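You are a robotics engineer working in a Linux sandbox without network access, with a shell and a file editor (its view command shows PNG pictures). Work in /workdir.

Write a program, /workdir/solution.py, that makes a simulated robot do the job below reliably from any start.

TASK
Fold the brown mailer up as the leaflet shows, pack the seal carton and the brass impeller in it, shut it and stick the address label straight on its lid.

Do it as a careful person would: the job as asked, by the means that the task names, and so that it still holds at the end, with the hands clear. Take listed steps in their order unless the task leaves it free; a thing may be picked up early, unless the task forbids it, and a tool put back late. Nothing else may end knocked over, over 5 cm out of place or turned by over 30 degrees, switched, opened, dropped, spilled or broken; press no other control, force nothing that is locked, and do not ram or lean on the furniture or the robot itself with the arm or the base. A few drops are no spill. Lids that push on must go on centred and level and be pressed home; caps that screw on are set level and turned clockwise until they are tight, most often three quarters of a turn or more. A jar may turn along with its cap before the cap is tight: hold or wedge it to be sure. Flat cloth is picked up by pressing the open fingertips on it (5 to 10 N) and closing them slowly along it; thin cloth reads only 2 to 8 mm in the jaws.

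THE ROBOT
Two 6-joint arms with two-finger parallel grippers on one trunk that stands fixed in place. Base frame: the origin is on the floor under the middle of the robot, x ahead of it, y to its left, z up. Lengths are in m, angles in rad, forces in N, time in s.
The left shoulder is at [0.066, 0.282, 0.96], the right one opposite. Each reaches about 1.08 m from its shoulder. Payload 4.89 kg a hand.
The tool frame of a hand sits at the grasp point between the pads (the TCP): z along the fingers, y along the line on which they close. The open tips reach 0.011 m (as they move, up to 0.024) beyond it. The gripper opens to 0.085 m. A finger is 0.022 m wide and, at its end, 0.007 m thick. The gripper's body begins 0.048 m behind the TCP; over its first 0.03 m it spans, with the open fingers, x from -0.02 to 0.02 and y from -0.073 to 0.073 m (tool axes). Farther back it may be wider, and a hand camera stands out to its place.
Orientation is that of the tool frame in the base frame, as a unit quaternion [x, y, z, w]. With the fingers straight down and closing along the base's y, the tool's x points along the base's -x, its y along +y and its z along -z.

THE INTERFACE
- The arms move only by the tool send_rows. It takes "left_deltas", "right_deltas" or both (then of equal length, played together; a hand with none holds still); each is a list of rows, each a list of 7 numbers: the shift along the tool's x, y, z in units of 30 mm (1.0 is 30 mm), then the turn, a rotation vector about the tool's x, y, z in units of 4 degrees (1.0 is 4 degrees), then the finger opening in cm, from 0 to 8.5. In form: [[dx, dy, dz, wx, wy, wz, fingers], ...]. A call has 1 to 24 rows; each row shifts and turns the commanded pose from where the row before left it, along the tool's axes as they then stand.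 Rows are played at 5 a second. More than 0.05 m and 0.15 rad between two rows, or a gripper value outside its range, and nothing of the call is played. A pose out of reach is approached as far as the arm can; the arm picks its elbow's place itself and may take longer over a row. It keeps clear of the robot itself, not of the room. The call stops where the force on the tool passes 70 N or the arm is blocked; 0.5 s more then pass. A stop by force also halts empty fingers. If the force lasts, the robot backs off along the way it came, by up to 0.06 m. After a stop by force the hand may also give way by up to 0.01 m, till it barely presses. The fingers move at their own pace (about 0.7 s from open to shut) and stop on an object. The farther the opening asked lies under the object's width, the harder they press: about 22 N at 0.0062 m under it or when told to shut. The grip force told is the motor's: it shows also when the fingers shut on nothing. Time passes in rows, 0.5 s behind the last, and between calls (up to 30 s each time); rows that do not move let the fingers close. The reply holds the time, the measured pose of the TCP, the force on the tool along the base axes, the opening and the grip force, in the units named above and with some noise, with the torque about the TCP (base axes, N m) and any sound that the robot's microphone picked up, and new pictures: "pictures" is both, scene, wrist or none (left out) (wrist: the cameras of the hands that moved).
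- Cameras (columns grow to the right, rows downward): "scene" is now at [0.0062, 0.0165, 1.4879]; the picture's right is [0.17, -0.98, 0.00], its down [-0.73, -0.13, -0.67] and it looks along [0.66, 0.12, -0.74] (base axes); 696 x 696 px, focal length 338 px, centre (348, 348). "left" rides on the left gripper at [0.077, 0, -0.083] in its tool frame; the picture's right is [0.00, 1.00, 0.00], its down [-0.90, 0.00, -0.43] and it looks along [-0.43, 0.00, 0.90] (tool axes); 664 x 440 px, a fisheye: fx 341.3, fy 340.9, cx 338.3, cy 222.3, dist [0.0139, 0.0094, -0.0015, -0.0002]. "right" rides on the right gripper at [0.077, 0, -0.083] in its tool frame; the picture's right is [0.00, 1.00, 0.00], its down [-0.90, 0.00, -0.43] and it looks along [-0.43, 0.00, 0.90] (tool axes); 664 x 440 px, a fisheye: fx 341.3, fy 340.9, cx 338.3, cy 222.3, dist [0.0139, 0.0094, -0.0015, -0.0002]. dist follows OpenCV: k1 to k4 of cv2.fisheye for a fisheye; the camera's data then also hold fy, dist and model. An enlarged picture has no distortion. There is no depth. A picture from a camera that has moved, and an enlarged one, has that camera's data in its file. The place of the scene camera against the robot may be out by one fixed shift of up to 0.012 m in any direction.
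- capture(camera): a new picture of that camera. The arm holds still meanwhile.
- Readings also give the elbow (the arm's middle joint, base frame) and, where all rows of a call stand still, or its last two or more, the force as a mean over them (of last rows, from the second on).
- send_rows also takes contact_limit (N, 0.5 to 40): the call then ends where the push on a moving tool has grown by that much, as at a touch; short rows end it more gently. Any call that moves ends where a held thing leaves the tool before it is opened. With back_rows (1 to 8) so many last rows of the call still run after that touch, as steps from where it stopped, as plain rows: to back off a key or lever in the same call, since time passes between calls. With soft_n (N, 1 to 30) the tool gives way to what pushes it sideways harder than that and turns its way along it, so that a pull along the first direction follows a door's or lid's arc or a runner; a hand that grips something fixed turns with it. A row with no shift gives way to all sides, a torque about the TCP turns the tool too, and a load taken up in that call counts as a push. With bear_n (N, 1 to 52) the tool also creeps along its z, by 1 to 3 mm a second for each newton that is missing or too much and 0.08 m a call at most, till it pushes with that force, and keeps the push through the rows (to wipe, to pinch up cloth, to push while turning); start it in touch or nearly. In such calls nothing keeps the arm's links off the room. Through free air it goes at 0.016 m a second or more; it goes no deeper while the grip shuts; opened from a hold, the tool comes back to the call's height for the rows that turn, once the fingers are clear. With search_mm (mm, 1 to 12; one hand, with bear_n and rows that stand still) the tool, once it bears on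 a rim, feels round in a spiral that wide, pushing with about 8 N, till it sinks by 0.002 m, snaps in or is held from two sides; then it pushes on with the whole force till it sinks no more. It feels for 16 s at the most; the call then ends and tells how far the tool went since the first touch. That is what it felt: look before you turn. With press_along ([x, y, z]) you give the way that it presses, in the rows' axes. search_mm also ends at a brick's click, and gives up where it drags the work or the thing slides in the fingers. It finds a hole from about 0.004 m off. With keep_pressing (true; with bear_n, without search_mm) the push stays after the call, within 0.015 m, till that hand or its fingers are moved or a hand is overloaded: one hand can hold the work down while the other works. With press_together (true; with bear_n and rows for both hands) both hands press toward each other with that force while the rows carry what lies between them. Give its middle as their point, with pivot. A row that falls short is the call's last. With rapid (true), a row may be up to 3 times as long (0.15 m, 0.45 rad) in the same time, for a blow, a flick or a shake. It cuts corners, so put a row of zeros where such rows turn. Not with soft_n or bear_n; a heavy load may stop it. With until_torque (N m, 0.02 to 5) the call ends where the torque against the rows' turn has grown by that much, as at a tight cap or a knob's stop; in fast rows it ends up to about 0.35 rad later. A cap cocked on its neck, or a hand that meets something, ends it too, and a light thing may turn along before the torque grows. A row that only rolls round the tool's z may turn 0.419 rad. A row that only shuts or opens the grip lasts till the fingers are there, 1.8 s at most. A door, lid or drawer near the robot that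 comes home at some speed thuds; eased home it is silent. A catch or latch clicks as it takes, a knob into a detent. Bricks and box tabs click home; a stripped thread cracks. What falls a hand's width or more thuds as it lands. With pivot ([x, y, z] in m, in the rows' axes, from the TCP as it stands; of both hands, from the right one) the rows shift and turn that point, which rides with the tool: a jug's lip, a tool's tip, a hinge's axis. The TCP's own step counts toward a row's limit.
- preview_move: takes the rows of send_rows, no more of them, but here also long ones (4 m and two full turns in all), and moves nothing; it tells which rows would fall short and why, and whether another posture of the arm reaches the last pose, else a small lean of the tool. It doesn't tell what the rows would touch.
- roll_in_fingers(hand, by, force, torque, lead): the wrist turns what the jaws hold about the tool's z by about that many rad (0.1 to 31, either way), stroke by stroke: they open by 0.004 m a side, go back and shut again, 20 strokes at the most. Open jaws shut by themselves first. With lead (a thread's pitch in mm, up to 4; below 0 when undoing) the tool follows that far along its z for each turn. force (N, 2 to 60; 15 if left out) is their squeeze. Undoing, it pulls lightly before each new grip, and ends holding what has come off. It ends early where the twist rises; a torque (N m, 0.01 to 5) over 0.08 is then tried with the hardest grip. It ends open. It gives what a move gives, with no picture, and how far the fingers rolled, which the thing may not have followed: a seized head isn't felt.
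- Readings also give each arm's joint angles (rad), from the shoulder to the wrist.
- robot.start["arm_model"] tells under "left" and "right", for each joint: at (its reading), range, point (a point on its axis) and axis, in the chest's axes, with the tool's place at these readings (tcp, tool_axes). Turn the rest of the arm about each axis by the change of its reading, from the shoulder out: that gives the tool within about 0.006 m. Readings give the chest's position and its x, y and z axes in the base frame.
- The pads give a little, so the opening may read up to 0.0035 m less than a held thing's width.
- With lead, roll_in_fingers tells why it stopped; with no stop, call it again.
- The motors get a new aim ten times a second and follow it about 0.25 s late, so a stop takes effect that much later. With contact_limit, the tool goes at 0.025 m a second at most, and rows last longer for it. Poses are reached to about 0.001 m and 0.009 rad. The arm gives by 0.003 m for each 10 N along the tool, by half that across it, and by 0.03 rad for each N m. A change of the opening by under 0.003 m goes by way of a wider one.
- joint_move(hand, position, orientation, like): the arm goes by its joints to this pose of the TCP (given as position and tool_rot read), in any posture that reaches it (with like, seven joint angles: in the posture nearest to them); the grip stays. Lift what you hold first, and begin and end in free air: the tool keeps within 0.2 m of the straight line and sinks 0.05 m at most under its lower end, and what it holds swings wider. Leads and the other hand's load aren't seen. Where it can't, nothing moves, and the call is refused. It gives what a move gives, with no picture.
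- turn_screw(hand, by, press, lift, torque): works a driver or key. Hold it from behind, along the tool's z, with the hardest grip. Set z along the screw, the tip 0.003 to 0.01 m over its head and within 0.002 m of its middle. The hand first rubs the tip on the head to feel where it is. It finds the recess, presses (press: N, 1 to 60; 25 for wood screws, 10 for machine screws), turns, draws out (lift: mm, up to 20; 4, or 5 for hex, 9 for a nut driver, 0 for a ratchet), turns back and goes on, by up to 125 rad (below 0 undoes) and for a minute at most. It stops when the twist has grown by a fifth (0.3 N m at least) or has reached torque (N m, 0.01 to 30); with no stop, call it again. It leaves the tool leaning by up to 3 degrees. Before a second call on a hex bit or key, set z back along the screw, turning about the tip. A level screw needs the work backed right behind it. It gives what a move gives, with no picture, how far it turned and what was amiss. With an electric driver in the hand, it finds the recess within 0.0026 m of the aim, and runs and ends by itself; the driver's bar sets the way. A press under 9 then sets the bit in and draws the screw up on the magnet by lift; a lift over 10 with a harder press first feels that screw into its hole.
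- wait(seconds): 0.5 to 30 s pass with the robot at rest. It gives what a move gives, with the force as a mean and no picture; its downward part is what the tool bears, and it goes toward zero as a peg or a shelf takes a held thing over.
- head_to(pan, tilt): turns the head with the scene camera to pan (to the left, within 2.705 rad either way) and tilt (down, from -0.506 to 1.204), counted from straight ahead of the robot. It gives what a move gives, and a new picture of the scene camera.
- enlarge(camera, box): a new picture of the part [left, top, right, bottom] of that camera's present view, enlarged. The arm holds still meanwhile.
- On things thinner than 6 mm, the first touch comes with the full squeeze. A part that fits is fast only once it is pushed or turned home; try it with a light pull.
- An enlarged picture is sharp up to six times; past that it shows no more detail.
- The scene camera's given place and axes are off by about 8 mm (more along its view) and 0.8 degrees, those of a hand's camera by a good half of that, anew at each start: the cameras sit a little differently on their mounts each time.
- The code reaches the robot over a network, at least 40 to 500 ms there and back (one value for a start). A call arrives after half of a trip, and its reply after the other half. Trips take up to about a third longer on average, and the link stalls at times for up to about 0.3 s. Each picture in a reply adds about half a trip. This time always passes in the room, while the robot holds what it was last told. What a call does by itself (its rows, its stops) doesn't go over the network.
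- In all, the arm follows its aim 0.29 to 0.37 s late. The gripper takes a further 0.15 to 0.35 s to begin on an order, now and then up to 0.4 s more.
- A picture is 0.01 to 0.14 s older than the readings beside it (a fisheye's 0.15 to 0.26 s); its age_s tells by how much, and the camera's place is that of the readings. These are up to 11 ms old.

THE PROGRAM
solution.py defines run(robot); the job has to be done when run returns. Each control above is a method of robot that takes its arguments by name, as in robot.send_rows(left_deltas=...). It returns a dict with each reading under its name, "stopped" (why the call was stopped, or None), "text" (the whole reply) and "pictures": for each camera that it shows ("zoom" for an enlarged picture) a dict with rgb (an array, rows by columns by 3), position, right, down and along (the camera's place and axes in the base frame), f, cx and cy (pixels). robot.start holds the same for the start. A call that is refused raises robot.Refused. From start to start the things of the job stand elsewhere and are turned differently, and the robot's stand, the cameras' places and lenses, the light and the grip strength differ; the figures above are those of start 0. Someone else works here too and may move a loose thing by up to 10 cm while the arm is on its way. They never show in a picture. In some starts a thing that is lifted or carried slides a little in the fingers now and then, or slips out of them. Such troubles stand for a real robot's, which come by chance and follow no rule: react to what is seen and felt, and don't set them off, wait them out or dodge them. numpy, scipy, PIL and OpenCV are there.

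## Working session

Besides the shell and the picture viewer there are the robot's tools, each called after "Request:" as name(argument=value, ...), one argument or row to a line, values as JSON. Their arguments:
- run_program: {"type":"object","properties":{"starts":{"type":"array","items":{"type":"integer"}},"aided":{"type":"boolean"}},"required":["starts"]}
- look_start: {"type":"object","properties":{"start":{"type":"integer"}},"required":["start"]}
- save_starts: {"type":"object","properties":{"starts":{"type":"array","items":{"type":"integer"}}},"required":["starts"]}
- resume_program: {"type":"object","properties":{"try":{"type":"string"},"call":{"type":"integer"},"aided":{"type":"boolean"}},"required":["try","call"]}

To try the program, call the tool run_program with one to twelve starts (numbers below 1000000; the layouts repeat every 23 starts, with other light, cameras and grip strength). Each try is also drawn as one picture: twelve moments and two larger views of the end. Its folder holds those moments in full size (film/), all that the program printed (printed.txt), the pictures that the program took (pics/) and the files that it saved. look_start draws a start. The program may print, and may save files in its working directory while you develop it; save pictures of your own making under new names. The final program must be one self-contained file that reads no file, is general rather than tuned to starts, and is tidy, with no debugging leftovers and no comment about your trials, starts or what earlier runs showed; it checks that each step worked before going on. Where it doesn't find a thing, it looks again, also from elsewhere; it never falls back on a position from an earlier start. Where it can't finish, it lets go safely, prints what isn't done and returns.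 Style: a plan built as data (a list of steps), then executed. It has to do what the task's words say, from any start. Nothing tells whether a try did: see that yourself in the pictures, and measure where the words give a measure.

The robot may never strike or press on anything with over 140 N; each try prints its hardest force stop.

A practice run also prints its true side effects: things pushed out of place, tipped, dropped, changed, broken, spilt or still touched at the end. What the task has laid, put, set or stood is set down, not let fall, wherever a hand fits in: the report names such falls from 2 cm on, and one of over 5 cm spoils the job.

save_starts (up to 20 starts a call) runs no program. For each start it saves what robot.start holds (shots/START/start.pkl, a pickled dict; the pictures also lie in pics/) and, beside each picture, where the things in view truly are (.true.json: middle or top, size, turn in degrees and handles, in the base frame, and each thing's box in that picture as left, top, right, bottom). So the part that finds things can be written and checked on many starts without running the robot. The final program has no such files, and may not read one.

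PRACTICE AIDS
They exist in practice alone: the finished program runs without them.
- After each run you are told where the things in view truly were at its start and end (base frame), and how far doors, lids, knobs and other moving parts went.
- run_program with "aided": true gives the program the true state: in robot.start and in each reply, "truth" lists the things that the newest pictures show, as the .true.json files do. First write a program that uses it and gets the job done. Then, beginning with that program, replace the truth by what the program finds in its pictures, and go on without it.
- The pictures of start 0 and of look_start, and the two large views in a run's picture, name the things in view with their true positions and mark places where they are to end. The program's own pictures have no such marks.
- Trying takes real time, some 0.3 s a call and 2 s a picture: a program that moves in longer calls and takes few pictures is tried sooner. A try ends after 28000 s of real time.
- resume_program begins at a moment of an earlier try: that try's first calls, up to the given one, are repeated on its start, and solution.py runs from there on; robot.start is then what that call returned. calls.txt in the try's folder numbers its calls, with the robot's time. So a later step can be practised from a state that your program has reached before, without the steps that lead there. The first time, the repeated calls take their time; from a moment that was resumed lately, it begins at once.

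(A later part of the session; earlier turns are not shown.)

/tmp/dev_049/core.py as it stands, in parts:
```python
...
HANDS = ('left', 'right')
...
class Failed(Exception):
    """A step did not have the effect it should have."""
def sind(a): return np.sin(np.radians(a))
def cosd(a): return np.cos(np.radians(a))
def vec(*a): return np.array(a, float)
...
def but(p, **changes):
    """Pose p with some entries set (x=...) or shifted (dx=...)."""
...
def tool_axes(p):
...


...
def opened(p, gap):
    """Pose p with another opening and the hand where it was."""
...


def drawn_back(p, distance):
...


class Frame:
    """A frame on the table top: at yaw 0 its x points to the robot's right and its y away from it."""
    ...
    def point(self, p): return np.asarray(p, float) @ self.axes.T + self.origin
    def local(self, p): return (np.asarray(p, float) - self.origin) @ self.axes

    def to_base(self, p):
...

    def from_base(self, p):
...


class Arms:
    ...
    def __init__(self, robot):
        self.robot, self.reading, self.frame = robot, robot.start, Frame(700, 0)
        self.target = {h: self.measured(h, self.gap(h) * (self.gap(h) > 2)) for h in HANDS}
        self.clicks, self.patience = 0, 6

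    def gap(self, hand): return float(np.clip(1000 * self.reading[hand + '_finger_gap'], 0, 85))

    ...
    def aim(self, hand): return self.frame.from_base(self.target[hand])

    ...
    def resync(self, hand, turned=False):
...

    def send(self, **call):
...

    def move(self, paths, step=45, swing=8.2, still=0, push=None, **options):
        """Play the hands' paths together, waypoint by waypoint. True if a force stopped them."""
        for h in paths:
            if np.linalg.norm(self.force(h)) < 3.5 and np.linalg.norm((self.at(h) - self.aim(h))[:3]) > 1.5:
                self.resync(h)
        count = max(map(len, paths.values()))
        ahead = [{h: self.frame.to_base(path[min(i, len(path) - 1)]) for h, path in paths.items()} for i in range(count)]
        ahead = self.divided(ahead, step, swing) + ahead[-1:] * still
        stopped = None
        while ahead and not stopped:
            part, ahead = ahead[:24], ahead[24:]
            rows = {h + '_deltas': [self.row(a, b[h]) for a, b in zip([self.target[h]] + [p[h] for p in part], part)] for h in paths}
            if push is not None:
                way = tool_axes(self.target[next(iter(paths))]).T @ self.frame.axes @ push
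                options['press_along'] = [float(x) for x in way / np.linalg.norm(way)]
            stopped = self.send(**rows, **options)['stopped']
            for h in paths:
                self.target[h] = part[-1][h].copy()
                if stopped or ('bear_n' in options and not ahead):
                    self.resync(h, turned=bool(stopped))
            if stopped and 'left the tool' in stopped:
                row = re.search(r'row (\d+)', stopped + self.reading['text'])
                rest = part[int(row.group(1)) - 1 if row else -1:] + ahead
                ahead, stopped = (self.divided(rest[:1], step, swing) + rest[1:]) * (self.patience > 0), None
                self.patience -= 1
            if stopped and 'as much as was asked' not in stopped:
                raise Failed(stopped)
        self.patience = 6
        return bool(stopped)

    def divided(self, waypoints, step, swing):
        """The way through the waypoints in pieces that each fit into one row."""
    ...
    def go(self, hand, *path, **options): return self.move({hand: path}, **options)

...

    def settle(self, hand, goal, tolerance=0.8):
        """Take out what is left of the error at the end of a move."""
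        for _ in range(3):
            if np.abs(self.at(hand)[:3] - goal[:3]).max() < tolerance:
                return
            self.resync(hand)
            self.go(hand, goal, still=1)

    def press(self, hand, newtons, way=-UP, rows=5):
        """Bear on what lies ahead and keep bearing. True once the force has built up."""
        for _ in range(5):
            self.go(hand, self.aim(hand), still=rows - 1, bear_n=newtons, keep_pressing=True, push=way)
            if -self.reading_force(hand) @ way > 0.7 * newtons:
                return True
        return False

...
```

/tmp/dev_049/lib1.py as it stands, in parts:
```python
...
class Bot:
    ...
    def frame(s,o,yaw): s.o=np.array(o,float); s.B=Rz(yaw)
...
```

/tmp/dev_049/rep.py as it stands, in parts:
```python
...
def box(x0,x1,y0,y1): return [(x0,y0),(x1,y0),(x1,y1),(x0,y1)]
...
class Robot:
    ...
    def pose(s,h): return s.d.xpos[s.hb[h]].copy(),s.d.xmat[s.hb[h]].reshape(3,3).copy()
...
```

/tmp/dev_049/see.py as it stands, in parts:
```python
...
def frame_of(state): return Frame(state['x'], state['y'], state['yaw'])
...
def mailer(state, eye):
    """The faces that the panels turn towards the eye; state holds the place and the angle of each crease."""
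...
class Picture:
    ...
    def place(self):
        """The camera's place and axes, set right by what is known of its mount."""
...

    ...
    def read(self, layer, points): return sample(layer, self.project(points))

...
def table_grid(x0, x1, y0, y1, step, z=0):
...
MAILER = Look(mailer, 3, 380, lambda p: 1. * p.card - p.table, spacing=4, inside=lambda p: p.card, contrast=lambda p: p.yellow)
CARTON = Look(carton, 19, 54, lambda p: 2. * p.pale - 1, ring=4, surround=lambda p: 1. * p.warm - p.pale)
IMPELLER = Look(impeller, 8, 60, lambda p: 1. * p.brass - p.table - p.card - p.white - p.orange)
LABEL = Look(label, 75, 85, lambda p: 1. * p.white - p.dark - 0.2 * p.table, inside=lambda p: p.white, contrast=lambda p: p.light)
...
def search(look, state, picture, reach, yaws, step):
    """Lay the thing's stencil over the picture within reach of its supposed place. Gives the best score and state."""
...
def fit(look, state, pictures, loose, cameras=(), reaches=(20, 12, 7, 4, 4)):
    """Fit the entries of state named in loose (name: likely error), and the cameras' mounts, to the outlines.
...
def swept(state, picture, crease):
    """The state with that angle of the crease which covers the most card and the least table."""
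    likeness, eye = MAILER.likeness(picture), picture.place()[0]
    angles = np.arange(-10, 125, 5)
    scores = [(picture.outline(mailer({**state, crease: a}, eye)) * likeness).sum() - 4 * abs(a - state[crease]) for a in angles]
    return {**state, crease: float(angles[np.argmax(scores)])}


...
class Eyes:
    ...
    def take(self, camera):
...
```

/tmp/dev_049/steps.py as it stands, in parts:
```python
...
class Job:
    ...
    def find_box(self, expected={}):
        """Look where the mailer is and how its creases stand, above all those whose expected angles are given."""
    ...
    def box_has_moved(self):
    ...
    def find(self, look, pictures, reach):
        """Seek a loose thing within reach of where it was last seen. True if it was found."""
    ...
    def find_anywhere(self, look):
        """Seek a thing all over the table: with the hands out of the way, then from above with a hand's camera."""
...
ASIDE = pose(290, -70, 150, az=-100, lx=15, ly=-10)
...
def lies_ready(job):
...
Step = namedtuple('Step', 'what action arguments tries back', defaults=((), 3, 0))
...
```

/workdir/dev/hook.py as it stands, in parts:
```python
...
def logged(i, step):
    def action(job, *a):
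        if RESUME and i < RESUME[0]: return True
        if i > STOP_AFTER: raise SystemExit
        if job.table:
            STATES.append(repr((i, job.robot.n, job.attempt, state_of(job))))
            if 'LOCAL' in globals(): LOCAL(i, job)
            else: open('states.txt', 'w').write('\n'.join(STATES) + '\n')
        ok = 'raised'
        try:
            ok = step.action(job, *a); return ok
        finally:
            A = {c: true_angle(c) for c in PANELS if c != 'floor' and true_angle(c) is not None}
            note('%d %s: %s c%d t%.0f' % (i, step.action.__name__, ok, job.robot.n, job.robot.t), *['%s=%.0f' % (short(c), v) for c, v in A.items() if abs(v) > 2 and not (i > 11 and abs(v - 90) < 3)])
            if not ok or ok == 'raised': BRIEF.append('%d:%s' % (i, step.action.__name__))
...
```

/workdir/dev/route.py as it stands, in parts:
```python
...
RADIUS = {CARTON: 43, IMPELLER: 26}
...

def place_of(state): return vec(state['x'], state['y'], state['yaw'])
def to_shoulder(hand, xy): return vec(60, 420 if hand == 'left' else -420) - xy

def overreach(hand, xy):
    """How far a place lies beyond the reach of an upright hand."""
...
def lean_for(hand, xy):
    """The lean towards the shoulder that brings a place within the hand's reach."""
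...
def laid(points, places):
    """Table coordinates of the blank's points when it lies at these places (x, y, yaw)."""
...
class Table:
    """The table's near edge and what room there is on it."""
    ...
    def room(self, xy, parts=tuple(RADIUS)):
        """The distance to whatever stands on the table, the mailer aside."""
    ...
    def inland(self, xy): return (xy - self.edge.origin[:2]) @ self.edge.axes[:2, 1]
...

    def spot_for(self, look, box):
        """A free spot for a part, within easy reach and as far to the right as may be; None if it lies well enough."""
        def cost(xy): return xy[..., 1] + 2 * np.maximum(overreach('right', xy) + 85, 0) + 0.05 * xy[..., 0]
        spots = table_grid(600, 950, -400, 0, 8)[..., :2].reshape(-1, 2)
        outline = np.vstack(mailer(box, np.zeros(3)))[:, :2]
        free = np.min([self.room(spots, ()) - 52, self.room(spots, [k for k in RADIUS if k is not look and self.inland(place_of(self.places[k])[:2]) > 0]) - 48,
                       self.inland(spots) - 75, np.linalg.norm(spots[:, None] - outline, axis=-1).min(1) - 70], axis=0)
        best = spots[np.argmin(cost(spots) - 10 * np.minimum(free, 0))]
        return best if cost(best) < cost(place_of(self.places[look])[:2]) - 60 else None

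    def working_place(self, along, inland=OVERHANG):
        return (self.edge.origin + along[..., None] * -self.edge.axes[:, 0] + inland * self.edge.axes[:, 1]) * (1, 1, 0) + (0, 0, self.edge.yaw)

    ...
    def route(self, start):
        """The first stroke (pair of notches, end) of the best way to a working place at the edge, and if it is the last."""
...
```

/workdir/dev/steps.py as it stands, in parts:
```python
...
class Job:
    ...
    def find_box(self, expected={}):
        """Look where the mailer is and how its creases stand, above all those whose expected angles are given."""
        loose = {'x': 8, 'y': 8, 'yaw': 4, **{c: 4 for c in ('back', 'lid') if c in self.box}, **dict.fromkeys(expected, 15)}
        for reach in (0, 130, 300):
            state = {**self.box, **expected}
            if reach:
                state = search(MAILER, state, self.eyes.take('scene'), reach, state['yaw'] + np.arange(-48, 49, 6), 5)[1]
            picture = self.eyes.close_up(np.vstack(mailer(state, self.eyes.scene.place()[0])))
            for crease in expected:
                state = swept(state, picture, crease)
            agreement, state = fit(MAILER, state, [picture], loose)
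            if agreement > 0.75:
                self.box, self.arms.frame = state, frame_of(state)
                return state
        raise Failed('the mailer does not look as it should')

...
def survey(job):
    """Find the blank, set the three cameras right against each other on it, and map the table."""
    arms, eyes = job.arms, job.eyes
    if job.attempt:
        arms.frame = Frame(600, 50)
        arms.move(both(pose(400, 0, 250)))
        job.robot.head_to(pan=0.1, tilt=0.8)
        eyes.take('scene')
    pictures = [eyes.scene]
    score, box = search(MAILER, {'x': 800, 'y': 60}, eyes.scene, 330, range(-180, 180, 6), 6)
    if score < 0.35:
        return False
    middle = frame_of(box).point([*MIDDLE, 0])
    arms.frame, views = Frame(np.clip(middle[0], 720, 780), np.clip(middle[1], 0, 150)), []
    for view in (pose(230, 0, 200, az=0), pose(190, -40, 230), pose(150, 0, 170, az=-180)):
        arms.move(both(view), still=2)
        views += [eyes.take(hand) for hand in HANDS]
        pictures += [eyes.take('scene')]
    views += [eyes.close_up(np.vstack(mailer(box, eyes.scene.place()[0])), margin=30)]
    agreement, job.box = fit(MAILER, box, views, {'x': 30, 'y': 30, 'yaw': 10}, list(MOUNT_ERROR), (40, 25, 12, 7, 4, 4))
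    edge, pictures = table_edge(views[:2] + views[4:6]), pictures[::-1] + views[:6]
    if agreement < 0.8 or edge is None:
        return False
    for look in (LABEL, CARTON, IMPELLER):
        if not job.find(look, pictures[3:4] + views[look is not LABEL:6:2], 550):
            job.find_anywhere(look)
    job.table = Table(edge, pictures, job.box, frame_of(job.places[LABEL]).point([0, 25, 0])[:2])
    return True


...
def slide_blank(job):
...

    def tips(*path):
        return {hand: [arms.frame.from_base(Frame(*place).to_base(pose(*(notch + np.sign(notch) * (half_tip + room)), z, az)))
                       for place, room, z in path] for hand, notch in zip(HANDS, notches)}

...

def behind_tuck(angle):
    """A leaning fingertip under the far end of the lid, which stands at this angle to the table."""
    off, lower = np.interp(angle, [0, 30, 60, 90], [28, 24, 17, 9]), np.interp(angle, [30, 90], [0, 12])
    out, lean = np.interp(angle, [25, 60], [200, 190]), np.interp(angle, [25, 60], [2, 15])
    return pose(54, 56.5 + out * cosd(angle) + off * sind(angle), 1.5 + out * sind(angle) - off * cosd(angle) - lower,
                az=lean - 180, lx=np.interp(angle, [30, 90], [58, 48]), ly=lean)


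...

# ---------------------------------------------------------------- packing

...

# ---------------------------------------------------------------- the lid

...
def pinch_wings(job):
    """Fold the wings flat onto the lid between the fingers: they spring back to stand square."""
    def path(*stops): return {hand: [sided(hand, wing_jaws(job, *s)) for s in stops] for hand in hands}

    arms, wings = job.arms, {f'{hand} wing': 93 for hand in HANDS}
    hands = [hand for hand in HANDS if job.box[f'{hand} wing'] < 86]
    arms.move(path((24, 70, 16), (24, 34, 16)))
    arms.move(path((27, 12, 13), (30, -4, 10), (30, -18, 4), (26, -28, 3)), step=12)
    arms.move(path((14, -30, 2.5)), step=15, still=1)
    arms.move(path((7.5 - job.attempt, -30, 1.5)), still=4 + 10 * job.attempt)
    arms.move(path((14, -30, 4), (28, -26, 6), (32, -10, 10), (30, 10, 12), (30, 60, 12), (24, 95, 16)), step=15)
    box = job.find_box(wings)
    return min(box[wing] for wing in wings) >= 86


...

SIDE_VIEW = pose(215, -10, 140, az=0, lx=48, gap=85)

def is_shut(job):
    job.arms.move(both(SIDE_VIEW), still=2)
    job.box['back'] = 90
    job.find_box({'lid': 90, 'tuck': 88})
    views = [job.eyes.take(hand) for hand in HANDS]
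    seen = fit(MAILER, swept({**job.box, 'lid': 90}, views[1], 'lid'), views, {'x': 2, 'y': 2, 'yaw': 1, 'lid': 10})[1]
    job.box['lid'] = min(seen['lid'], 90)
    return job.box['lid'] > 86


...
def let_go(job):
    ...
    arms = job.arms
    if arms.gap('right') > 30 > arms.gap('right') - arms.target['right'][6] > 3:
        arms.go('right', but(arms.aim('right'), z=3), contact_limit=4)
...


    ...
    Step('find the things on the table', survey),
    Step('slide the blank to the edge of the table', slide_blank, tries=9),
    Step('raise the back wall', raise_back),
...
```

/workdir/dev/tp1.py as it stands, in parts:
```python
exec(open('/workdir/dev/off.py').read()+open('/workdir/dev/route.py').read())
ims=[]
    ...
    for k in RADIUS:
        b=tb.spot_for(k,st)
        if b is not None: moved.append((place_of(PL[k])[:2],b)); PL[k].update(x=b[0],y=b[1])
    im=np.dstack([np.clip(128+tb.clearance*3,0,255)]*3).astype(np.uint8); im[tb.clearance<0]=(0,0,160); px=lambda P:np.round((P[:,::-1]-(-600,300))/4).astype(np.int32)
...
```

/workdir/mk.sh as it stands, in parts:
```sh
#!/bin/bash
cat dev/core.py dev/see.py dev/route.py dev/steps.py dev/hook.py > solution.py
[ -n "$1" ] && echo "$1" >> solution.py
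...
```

View /tmp/a.png

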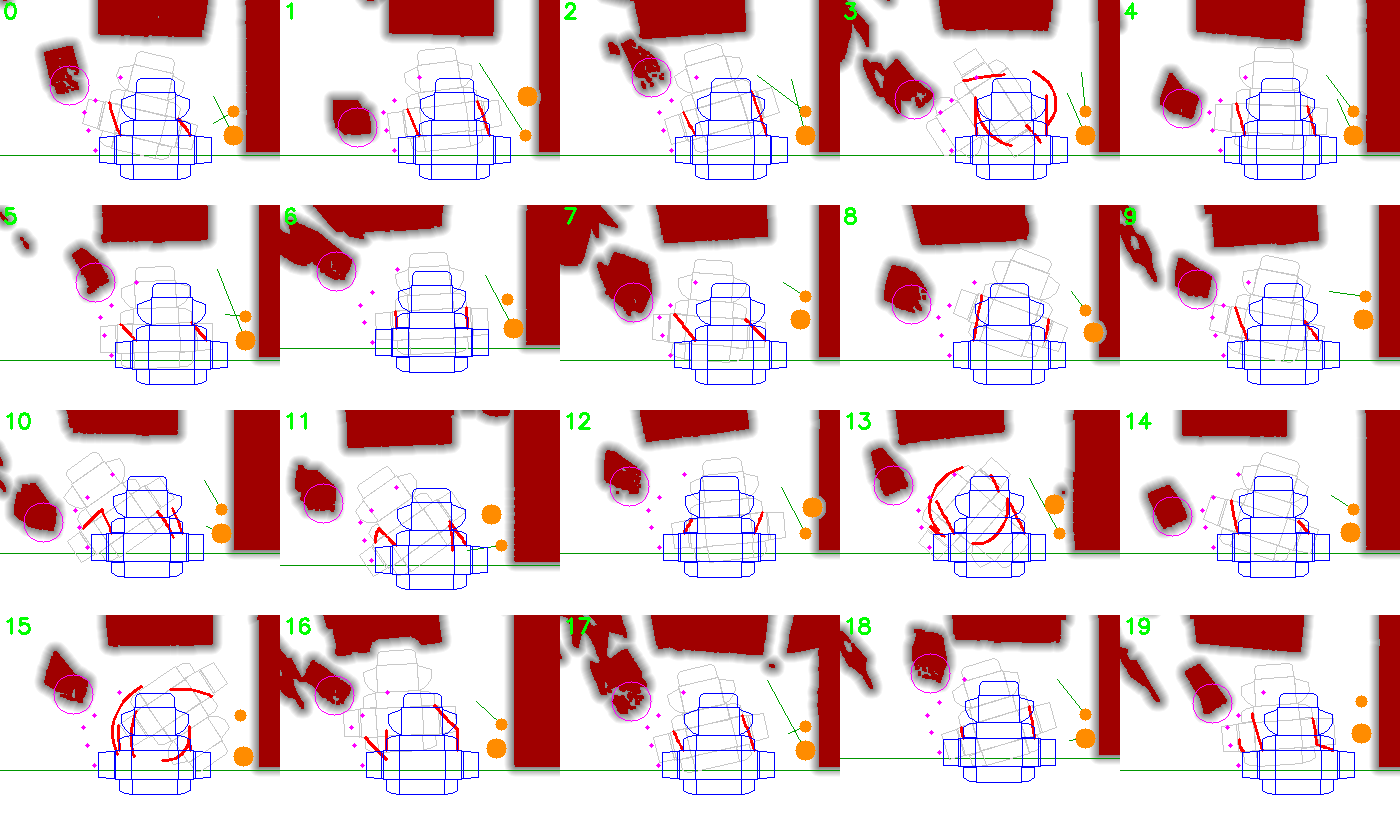

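```bash
cd /workdir && python3 - <<'E'
p='dev/route.py'; s=open(p).read()
old=s[s.index("    def spot_for"):s.index("    def working_place")]
new='''    def spot_for(self, look, box):
        """A free spot for a part, within easy reach and far to the right, and by how much it beats the part's place."""
        def cost(xy): return xy[..., 1] + 2 * np.maximum(overreach('right', xy) + 85, 0) + 0.05 * xy[..., 0]
        spots, corners = table_grid(600, 950, -400, 0, 8)[..., :2].reshape(-1, 2), np.vstack(mailer(box, np.zeros(3)))[:, :2]
        free = np.min([self.room(spots, [k for k in RADIUS if k is not look]) - 52, self.inland(spots) - 75,
                       np.linalg.norm(spots[:, None] - corners, axis=-1).min(1) - 70], axis=0)
        best = spots[np.argmin(cost(spots) - 10 * np.minimum(free, 0))]
        return best, cost(place_of(self.places[look])[:2]) - cost(best)

'''
s=s.replace(old,new); open(p,'w').write(s)

p='dev/tp1.py'; s=open(p).read()
s=s.replace("b=tb.spot_for(k,st)\n        if b is not None:","b,g=tb.spot_for(k,st)\n        if g>60:"); open(p,'w').write(s)

p='dev/see.py'; s=open(p).read()
s=s.replace("- 4 * abs(a - state[crease])","- 20 * abs(a - state[crease])"); open(p,'w').write(s)

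p='dev/core.py'; s=open(p).read()
old=s[s.index("            stopped = self.send(**rows"):s.index("        return bool(stopped)")]
new='''            stopped = self.send(**rows, **options)['stopped']
            cut_short = re.search(r'row (\\d+).*left the tool|out of reach.*?row (\\d+)', f"{stopped}\\n{self.reading['text']}")
            for h in paths:
                self.target[h] = part[-1][h].copy()
                if stopped or cut_short or ('bear_n' in options and not ahead):
                    self.resync(h, turned=bool(stopped or cut_short))
            if stopped and 'as much as was asked' not in stopped and not cut_short:
                raise Failed(stopped)
            if cut_short:
                rest, stopped, resumed = part[int(cut_short[1] or cut_short[2]) - bool(cut_short[1]):] + ahead, None, resumed + 1
                if resumed > 6:
                    raise Failed('the arm does not get there')
                ahead = rest and self.divided(rest[:1], step, swing) + rest[1:]
'''
s=s.replace(old,new).replace("        stopped = None\n        while ahead","        stopped, resumed = None, 0\n        while ahead").replace("self.clicks, self.patience = 0, 6","self.clicks = 0")
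old=s[s.index("    def settle("):s.index("    def press(")]
s=s.replace(old,"")
open(p,'w').write(s)

p='dev/steps.py'; s=open(p).read()
s=s.replace("def place_of(state): return vec(state['x'], state['y'], state['yaw'])\n","")
s=s.replace("""            if reach:
                state = search(MAILER, state, self.eyes.take('scene'), reach, state['yaw'] + np.arange(-48, 49, 6), 5)[1]""",
"""            if reach:
                state = search(MAILER, state, self.eyes.take('scene'), reach, state['yaw'] + np.arange(-turned, turned, 6), 5)[1]
                state['yaw'] = (state['yaw'] + 180) % 360 - 180""").replace("for reach in (0, 130, 300):","for reach, turned in ((0, 0), (130, 48), (300, 180)):")
s=s.replace("job.table = Table(edge, pictures, job.box, frame_of(job.places[LABEL]).point([0, 25, 0])[:2])","job.table = Table(edge, pictures, job.box, job.places)")

old=s[s.index("    def tips(*path):"):s.index("def behind_tuck")]
new='''    def tip(hand, notch, place, room, z):
        p = Frame(*place).to_base(pose(*(notch + np.sign(notch) * (half_tip + room)), z, az))
        p[4:6] = lean_for(hand, p[:2])
        return arms.frame.from_base(but(p, dz=abs(tool_axes(p)[2, :2]) @ (11, 7)))

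    def tips(*path): return {hand: [tip(hand, notch, *stop) for stop in path] for hand, notch in zip(HANDS, notches)}

    arms.move({hand: [but(arms.aim(hand), z=max(arms.aim(hand)[2], 110))] + path
               for hand, path in tips((start, 6, 110), (start, 6, 35)).items()})
    if job.box_has_moved():
        return False
    start, bearing = place_of(job.box), dict(bear_n=4, keep_pressing=True)
    arms.move(tips((start, 6, 14), (start, 6, 1)), step=15, still=1)
    if job.table.inland(laid(notches + 12 * np.sign(notches), np.r_[[start], way])).min() < 15:
        bearing = {}
    arms.move(tips((start, 6, 1)), still=2, **bearing)
    z = 1 + np.mean([arms.aim(hand)[2] - path[0][2] for hand, path in tips((start, 6, 1)).items()])
    arms.move(tips(*[(place, 0.6 if last else 3, z) for place in (start, *way)]), step=14, swing=4, still=1, **bearing)
    arms.move(tips((end, 5, 3), (end, 5, 40)))
    job.box.update(x=end[0], y=end[1], yaw=end[2])
    job.find_box()
    return lies_ready(job)


'''
s=s.replace(old,new)

old=s[s.index("# ---------------------------------------------------------------- packing"):s.index("# ---------------------------------------------------------------- the lid")]
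new='''# ---------------------------------------------------------------- the two parts

IN_TRAY = {CARTON: pose(-12, 2, 4), IMPELLER: pose(23, 2, 4, az=-52)}
LANE = 260


def local_place(job, look):
    x, y, _ = job.arms.frame.local([*place_of(job.places[look])[:2], 0])
    return x, y, job.places[look]['yaw'] - job.arms.frame.yaw


def in_lane(p, **changes): return but(p, x=max(p[0], LANE), **changes)
def holds_part(job): return job.arms.gap('right') - 3 > job.arms.aim('right')[6] > 30


def grip_for(job, look):
    """The pose that grips a part as it lies, leaning if it lies far off."""
    def tilt(az): return np.linalg.norm(lean) / max(cosd(az - inward), 0.01)

    x, y, yaw = local_place(job, look)
    lean = lean_for('right', place_of(job.places[look])[:2]) @ job.arms.frame.axes[:2, :2]
    inward = np.degrees(np.arctan2(lean[1], lean[0])) if lean.any() else -60 if look is CARTON else -20
    grips = [((yaw + a - inward + 180) % 360 - 180 + inward, 48 if a % 180 else 72) for a in range(0, 360, 90)]
    az, width = min(grips, key=lambda g: tilt(g[0]) + g[1] / 2 + abs(g[0] - inward) / 100) if look is CARTON else (inward, 52)
    lean = min(tilt(az), 40) * vec(cosd(az), sind(az))
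    return pose(*(vec(x, y) - 0.2 * lean), 4 + 11 * sind(np.linalg.norm(lean)), az, *lean, gap=width - 9)


def pick_up(job, look):
    """Look at a part from close by, grip it and lift it a little. Gives the pose in which it was gripped."""
    def astride(grip, height): return drawn_back(but(grip, gap=min(grip[6] + 33, 85)), height)

    arms = job.arms
    for _ in range(5):
        grip = grip_for(job, look)
        above = astride(grip, 96)
        arms.go('right', *[in_lane(above, y=y) for y in (-20, above[1]) if arms.aim('right')[1] < -20 < above[1]], above, still=2)
        if not job.find(look, [job.eyes.take('right')], 140):
            arms.go('right', in_lane(above), ASIDE)
            job.find_anywhere(look)
        elif np.linalg.norm((grip_for(job, look) - grip)[:2]) < 20:
            grip = grip_for(job, look)
            arms.go('right', astride(grip, 70), astride(grip, 28))
            if not arms.go('right', astride(grip, 6), contact_limit=6):
                arms.go('right', grip, still=3)
            carry(job, but(grip, dz=30))
            return grip
    raise Failed(f'the {look.shape.__name__} is not to be reached')


def carry(job, *path):
    if holds_part(job):
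        job.arms.go('right', *path, step=35)


def set_down(job, put):
    """Lower what is held until it stands, and let go of it. True if it was still held."""
    arms, held = job.arms, holds_part(job)
    if held:
        arms.go('right', but(put, dz=-4), contact_limit=4)
    arms.go('right', opened(but(arms.aim('right'), dz=1), max(put[6] + 17, arms.aim('right')[6])), still=2)
    return held


def see_part(job, look):
    """Draw the hand back and look where the part has come to lie."""
    arms = job.arms
    job.places[look].update(zip('xy', arms.frame.point(arms.aim('right')[:3])))
    arms.go('right', drawn_back(arms.aim('right'), max(110 - arms.aim('right')[2], 10)), still=2)
    found = job.find(look, [job.eyes.take('right')], 120)
    arms.go('right', in_lane(arms.aim('right'), z=110), ASIDE)
    if not found:
        job.find_anywhere(look)


def carry_aside(job, look, grip):
    x, y, _ = job.arms.frame.local([*job.table.spot_for(look, job.box)[0], 0])
    carry(job, in_lane(grip, dz=30), but(grip, x=x, y=y, dz=30), but(grip, x=x, y=y, dz=14))
    set_down(job, but(grip, x=x, y=y))
    see_part(job, look)


def make_room(job, look):
    """Put a part down near at hand and out of the blank's way, unless it lies so already."""
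    job.arms.frame = Frame(job.table.edge.origin[0] + 80, 50)
    if job.table.spot_for(look, job.box)[1] > 60:
        carry_aside(job, look, pick_up(job, look))
    return job.table.spot_for(look, job.box)[1] <= 60


def pack(job, look):
    """Pick a part up, carry it low to the tray, set it down inside and look that it lies there."""
    arms, grip = job.arms, pick_up(job, look)
    if grip[4:6].any():
        carry_aside(job, look, grip)
        return False
    put = but(IN_TRAY[look], gap=grip[6])
    carry(job, in_lane(grip, dz=30), but(put, x=max(grip[0], LANE), dz=30))
    job.find_box()
    carry(job, but(put, x=190, dz=30))
    carry(job, but(put, x=165, z=84), but(put, z=84), but(put, z=22))
    if set_down(job, put) and look is CARTON:
        nudge = but(arms.aim('right'), x=-41, z=21, lx=22, gap=60)
        arms.go('right', nudge, step=10, still=1)
        arms.go('right', but(nudge, x=-20, z=60, lx=10), but(nudge, x=-20, z=70, lx=0))
    see_part(job, look)
    job.find_box()
    x, y, _ = local_place(job, look)
    return abs(x) < 70 and abs(y) < 40


'''
s=s.replace(old,new)
s=s.replace("""    hands = [hand for hand in HANDS if job.box[f'{hand} wing'] < 86]""","""    hands = [hand for hand in HANDS if job.box[f'{hand} wing'] < 86] or HANDS""")
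s=s.replace("return min(box[wing] for wing in wings) >= 86","return min(box[wing] for wing in wings) >= 86 - 4 * job.attempt")
s=s.replace("SIDE_VIEW = pose(215, -10, 140, az=0, lx=48, gap=85)","SIDE_VIEW = pose(205, 0, 195, az=0, lx=42, gap=85)")
old=s[s.index("    views = [job.eyes.take(hand) for hand in HANDS]\n    seen"):s.index("    return job.box['lid'] > 86")]
new='''    views, loose = [job.eyes.take(hand) for hand in HANDS], {'x': 2, 'y': 2, 'yaw': 1, 'lid': 10}
    job.box['lid'] = min(max(fit(MAILER, swept({**job.box, 'lid': 90}, view, 'lid'), [view], loose)[1]['lid'] for view in views), 90)
'''
s=s.replace(old,new)
s=s.replace("""    if arms.gap('right') > 30 > arms.gap('right') - arms.target['right'][6] > 3:""","    if holds_part(job):")
s=s.replace("""    Step('slide the blank""","""    Step('put the seal carton within easy reach', make_room, (CARTON,), tries=5),
    Step('put the brass impeller within easy reach', make_room, (IMPELLER,), tries=5),
    Step('slide the blank""")
open(p,'w').write(s)
p='dev/hook.py'; s=open(p).read()
s=s.replace("i > 11 and","i > 13 and"); open(p,'w').write(s)
E
./mk.sh; cat dev/loc2.py; grep -n "out of reach\|left the tool" dev/rep.py | cut -c1-200; grep -h "out of reach" runs/049_start3/calls.txt | head -3 | cut -c1-300; tail -5 runs/049_start3/calls.txt | cut -c1-200
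```

```text
"python3 dev/loc2.py START [from_step] [to_step] [extra kwargs]"
import sys,pickle,os,cv2,numpy as np; sys.path.insert(0,'/workdir/dev')
import rep2
s=int(sys.argv[1]); a=int(sys.argv[2]) if len(sys.argv)>2 else 0; b=int(sys.argv[3]) if len(sys.argv)>3 else 99
src=''.join(open('/workdir/dev/'+f).read() for f in ['core.py','see.py','route.py','steps.py','hook.py']); open('/tmp/whole.py','w').write(src)
def LOCAL(i,job):
    if job.attempt==0 and i>a:
        p,r.pics=r.pics,[]; pickle.dump((r,ns['state_of'](job),job.table.__dict__ if 0 else None),open('/tmp/st_%d_%d.pkl'%(s,i),'wb')); r.pics=p
ns={'LOCAL':LOCAL}; exec(compile(src,'/tmp/whole.py','exec'),ns); ns['STOP_AFTER']=b; ns['VERBOSE']=bool(os.environ.get('V'))
if a:
    r,S,_=pickle.load(open('/tmp/st_%d_%d.pkl'%(s,a),'rb')); ns['RESUME']=(a,S); r.start={**r.reply(None),'pictures':{}}; r.peak=0
else: r=rep2.Cam(start=s,**eval('dict(%s)'%(sys.argv[4] if len(sys.argv)>4 else '')))
ns['run'](r)
print('peak %.0f N, %.0f s'%(r.peak,r.d.time),'feeder moved %.0f'%(1000*np.linalg.norm(r.body('label feeder')[0][:2]-r.items['label feeder'][:2])))
os.makedirs('/tmp/p%d'%s,exist_ok=True)
for f in os.listdir('/tmp/p%d'%s): os.remove('/tmp/p%d/'%s+f)
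for i,p in enumerate(r.pics): cv2.imwrite('/tmp/p%d/%03d.png'%(s,i),p[:,:,::-1])
38 80.9 s send_rows
39 87.0 s send_rows
40 89.0 s send_rows
41 92.7 s send_rows
42 98.8 s send_rows
```

```bash
cd /workdir && wc -l dev/*.py solution.py && cat mk.sh lg.sh && cat dev/core.py
```

```text
   190 dev/core.py
    42 dev/dbg.py
    46 dev/dry.py
    48 dev/e1.py
    80 dev/e2.py
    92 dev/e3.py
    34 dev/e4.py
   117 dev/e5.py
   128 dev/e6.py
   125 dev/e7.py
    29 dev/e8.py
   126 dev/f1.py
    94 dev/f2.py
    43 dev/f3.py
    19 dev/f4.py
    10 dev/g1.py
   111 dev/hook.py
    40 dev/kin.py
    25 dev/lay.py
    13 dev/lib0.py
    90 dev/lib1.py
    90 dev/lib2.py
    14 dev/loc.py
    17 dev/loc2.py
     8 dev/mont.py
     8 dev/mt.py
    28 dev/off.py
   230 dev/rep.py
    81 dev/rep2.py
   123 dev/route.py
   282 dev/see.py
   748 dev/steps.py
     1 dev/t.py
    16 dev/th1.py
    32 dev/tp1.py
    25 dev/tr1.py
    11 dev/tr2.py
    21 dev/tv1.py
    12 dev/tv2.py
    11 dev/tv3.py
    22 dev/tv4.py
    12 dev/tv5.py
    18 dev/tv6.py
    15 dev/tv7.py
    14 dev/vis.py
  1454 solution.py
  4795 total
#!/bin/bash
cat dev/core.py dev/see.py dev/route.py dev/steps.py dev/hook.py > solution.py
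[ -n "$1" ] && echo "$1" >> solution.py
python3 -c "import ast;ast.parse(open('solution.py').read())"
#!/bin/bash
# lg.sh run start [from-step]
grep -v "^      c" runs/$1_start$2/log.txt | grep -v "as much as was asked" | awk -v f=${3:-0} 'BEGIN{on=(f==0)} {if(on)print} $1==f-1 && $2 ~ /:$/ {on=1}' | cut -c1-${4:-170}
import contextlib
import re
from collections import namedtuple
import cv2
import numpy as np
from scipy.spatial.transform import Rotation

HANDS = ('left', 'right')
TABLE = 740.0
UP = np.array([0., 0., 1.])


class Failed(Exception):
    """A step did not have the effect it should have."""


def sind(a): return np.sin(np.radians(a))
def cosd(a): return np.cos(np.radians(a))
def vec(*a): return np.array(a, float)
def turn(v): return Rotation.from_rotvec(np.radians(v)).as_matrix()
def turn_z(a): return turn([0, 0, a])
def other(hand): return HANDS[hand == 'left']


def pose(x, y, z, az=-90, lx=0, ly=0, gap=0):
    """Fingertip place, bearing of the hand camera, lean of the hand towards x and y, opening."""
    return vec(x, y, z, az, lx, ly, gap)


def but(p, **changes):
    """Pose p with some entries set (x=...) or shifted (dx=...)."""
    p = p.copy()
    names = ('x', 'y', 'z', 'az', 'lx', 'ly', 'gap')
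    for name, value in changes.items():
        if name in names:
            p[names.index(name)] = value
        else:
            p[names.index(name[1:])] += value
    return p


def mirrored(p):
    return p * vec(-1, 1, 1, -1, -1, 1, 1) - vec(0, 0, 0, 180, 0, 0, 0)


def tool_axes(p):
    return turn([-p[5], p[4], 0]) @ turn_z(p[3]) @ np.diag([1., -1., -1.])


def tip_reach(gap):
    """How far the fingertips stand beyond the tool's centre point."""
    return np.sqrt(57.5 ** 2 - (np.clip(gap, 0, 85) / 2 - 5.5) ** 2) - 33.6


def tcp(p):
    axes = tool_axes(p)
    return p[:3] - axes[:, 2] * tip_reach(p[6]), axes


def pose_of(tip, axes, gap, bearing):
    """The pose with these tool axes, its camera's bearing counted near the given one."""
    top = -axes[:, 2]
    lean = top[:2] / max(np.hypot(*top[:2]), 1e-9) * np.degrees(np.arccos(np.clip(top[2], -1, 1)))
    camera = turn([-lean[1], lean[0], 0]).T @ axes[:, 0]
    return np.r_[tip, (np.degrees(np.arctan2(camera[1], camera[0])) - bearing + 180) % 360 - 180 + bearing, lean, gap]


def swung(p, centre, rotation):
    """Pose p turned about a point."""
    return pose_of(centre + turn(rotation) @ (p[:3] - centre), turn(rotation) @ tool_axes(p), p[6], p[3])


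def opened(p, gap):
    """Pose p with another opening and the hand where it was."""
    return np.r_[p[:3] + tool_axes(p)[:, 2] * (tip_reach(gap) - tip_reach(p[6])), p[3:6], gap]


def drawn_back(p, distance):
    return np.r_[p[:3] - tool_axes(p)[:, 2] * distance, p[3:]]


class Frame:
    """A frame on the table top: at yaw 0 its x points to the robot's right and its y away from it."""

    def __init__(self, x, y, yaw=0.0):
        self.origin, self.yaw, self.axes = vec(x, y, TABLE), yaw, turn_z(yaw - 90)

    def point(self, p): return np.asarray(p, float) @ self.axes.T + self.origin
    def local(self, p): return (np.asarray(p, float) - self.origin) @ self.axes

    def to_base(self, p):
        return np.r_[self.point(p[:3]), p[3] + self.yaw - 90, self.axes[:2, :2] @ p[4:6], p[6]]

    def from_base(self, p):
        return np.r_[self.local(p[:3]), p[3] - self.yaw + 90, p[4:6] @ self.axes[:2, :2], p[6]]


class Arms:
    """Moves the hands along poses given in self.frame."""

    def __init__(self, robot):
        self.robot, self.reading, self.frame = robot, robot.start, Frame(700, 0)
        self.target = {h: self.measured(h, self.gap(h) * (self.gap(h) > 2)) for h in HANDS}
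        self.clicks = 0

    def gap(self, hand): return float(np.clip(1000 * self.reading[hand + '_finger_gap'], 0, 85))

    def measured(self, hand, gap):
        axes = Rotation.from_quat(self.reading[hand + '_tool_rot']).as_matrix()
        return pose_of(1000 * vec(*self.reading[hand + '_position']) + axes[:, 2] * tip_reach(gap), axes, gap, -180)

    def at(self, hand): return self.frame.from_base(self.measured(hand, self.target[hand][6]))
    def aim(self, hand): return self.frame.from_base(self.target[hand])

    def force(self, hand):
        return vec(*self.reading.get(hand + '_mean force', self.reading[hand + '_contact_force'])) @ self.frame.axes

    def resync(self, hand, turned=False):
        n = 6 if turned else 3
        self.target[hand][:n] = self.measured(hand, self.target[hand][6])[:n]

    def send(self, **call):
        self.reading = self.robot.send_rows(**call)
        self.clicks += sum(line.count('click') for line in self.reading['text'].splitlines() if 'heard' in line)
        return self.reading

    def move(self, paths, step=45, swing=8.2, still=0, push=None, **options):
        """Play the hands' paths together, waypoint by waypoint. True if a force stopped them."""
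        for h in paths:
            if np.linalg.norm(self.force(h)) < 3.5 and np.linalg.norm((self.at(h) - self.aim(h))[:3]) > 1.5:
                self.resync(h)
        count = max(map(len, paths.values()))
        ahead = [{h: self.frame.to_base(path[min(i, len(path) - 1)]) for h, path in paths.items()} for i in range(count)]
        ahead = self.divided(ahead, step, swing) + ahead[-1:] * still
        stopped, resumed = None, 0
        while ahead and not stopped:
            part, ahead = ahead[:24], ahead[24:]
            rows = {h + '_deltas': [self.row(a, b[h]) for a, b in zip([self.target[h]] + [p[h] for p in part], part)] for h in paths}
            if push is not None:
                way = tool_axes(self.target[next(iter(paths))]).T @ self.frame.axes @ push
                options['press_along'] = [float(x) for x in way / np.linalg.norm(way)]
            stopped = self.send(**rows, **options)['stopped']
            cut_short = re.search(r'row (\d+).*left the tool|out of reach.*?row (\d+)', f"{stopped}\n{self.reading['text']}")
            for h in paths:
                self.target[h] = part[-1][h].copy()
                if stopped or cut_short or ('bear_n' in options and not ahead):
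                    self.resync(h, turned=bool(stopped or cut_short))
            if stopped and 'as much as was asked' not in stopped and not cut_short:
                raise Failed(stopped)
            if cut_short:
                rest, stopped, resumed = part[int(cut_short[1] or cut_short[2]) - bool(cut_short[1]):] + ahead, None, resumed + 1
                if resumed > 6:
                    raise Failed('the arm does not get there')
                ahead = rest and self.divided(rest[:1], step, swing) + rest[1:]
        return bool(stopped)

    def divided(self, waypoints, step, swing):
        """The way through the waypoints in pieces that each fit into one row."""
        way = [{h: self.target[h] for h in waypoints[0]}]
        for end in waypoints:
            start, n = way[-1], 1
            while not all(self.fits(np.linspace(start[h], end[h], n + 1), step, swing) for h in end):
                n += 1
            way += [{h: opened(start[h] + (end[h] - start[h]) * i / n, end[h][6]) for h in end} for i in range(1, n + 1)]
        return way[1:]

    def fits(self, poses, step, swing):
        rows = np.array([self.row(a, b) for a, b in zip(poses, poses[1:])])
        return (np.linalg.norm(rows[:, :3], axis=1).max() * 30 <= step + 1e-3
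                and np.linalg.norm(rows[:, 3:6], axis=1).max() * 4 <= swing + 1e-3)

    @staticmethod
    def row(a, b):
        (p, axes), (q, next_axes) = tcp(a), tcp(b)
        spin = Rotation.from_matrix(axes.T @ next_axes).as_rotvec(degrees=True)
        return [round(float(x), 6) for x in (*(axes.T @ (q - p) / 30), *(spin / 4), b[6] / 10)]

    def go(self, hand, *path, **options): return self.move({hand: path}, **options)

    def wait(self, seconds): self.reading = self.robot.wait(seconds=seconds)

    def press(self, hand, newtons, way=-UP, rows=5):
        """Bear on what lies ahead and keep bearing. True once the force has built up."""
        for _ in range(5):
            self.go(hand, self.aim(hand), still=rows - 1, bear_n=newtons, keep_pressing=True, push=way)
            if -self.reading_force(hand) @ way > 0.7 * newtons:
                return True
        return False

    def reading_force(self, hand): return vec(*self.reading[hand + '_contact_force']) @ self.frame.axes
```

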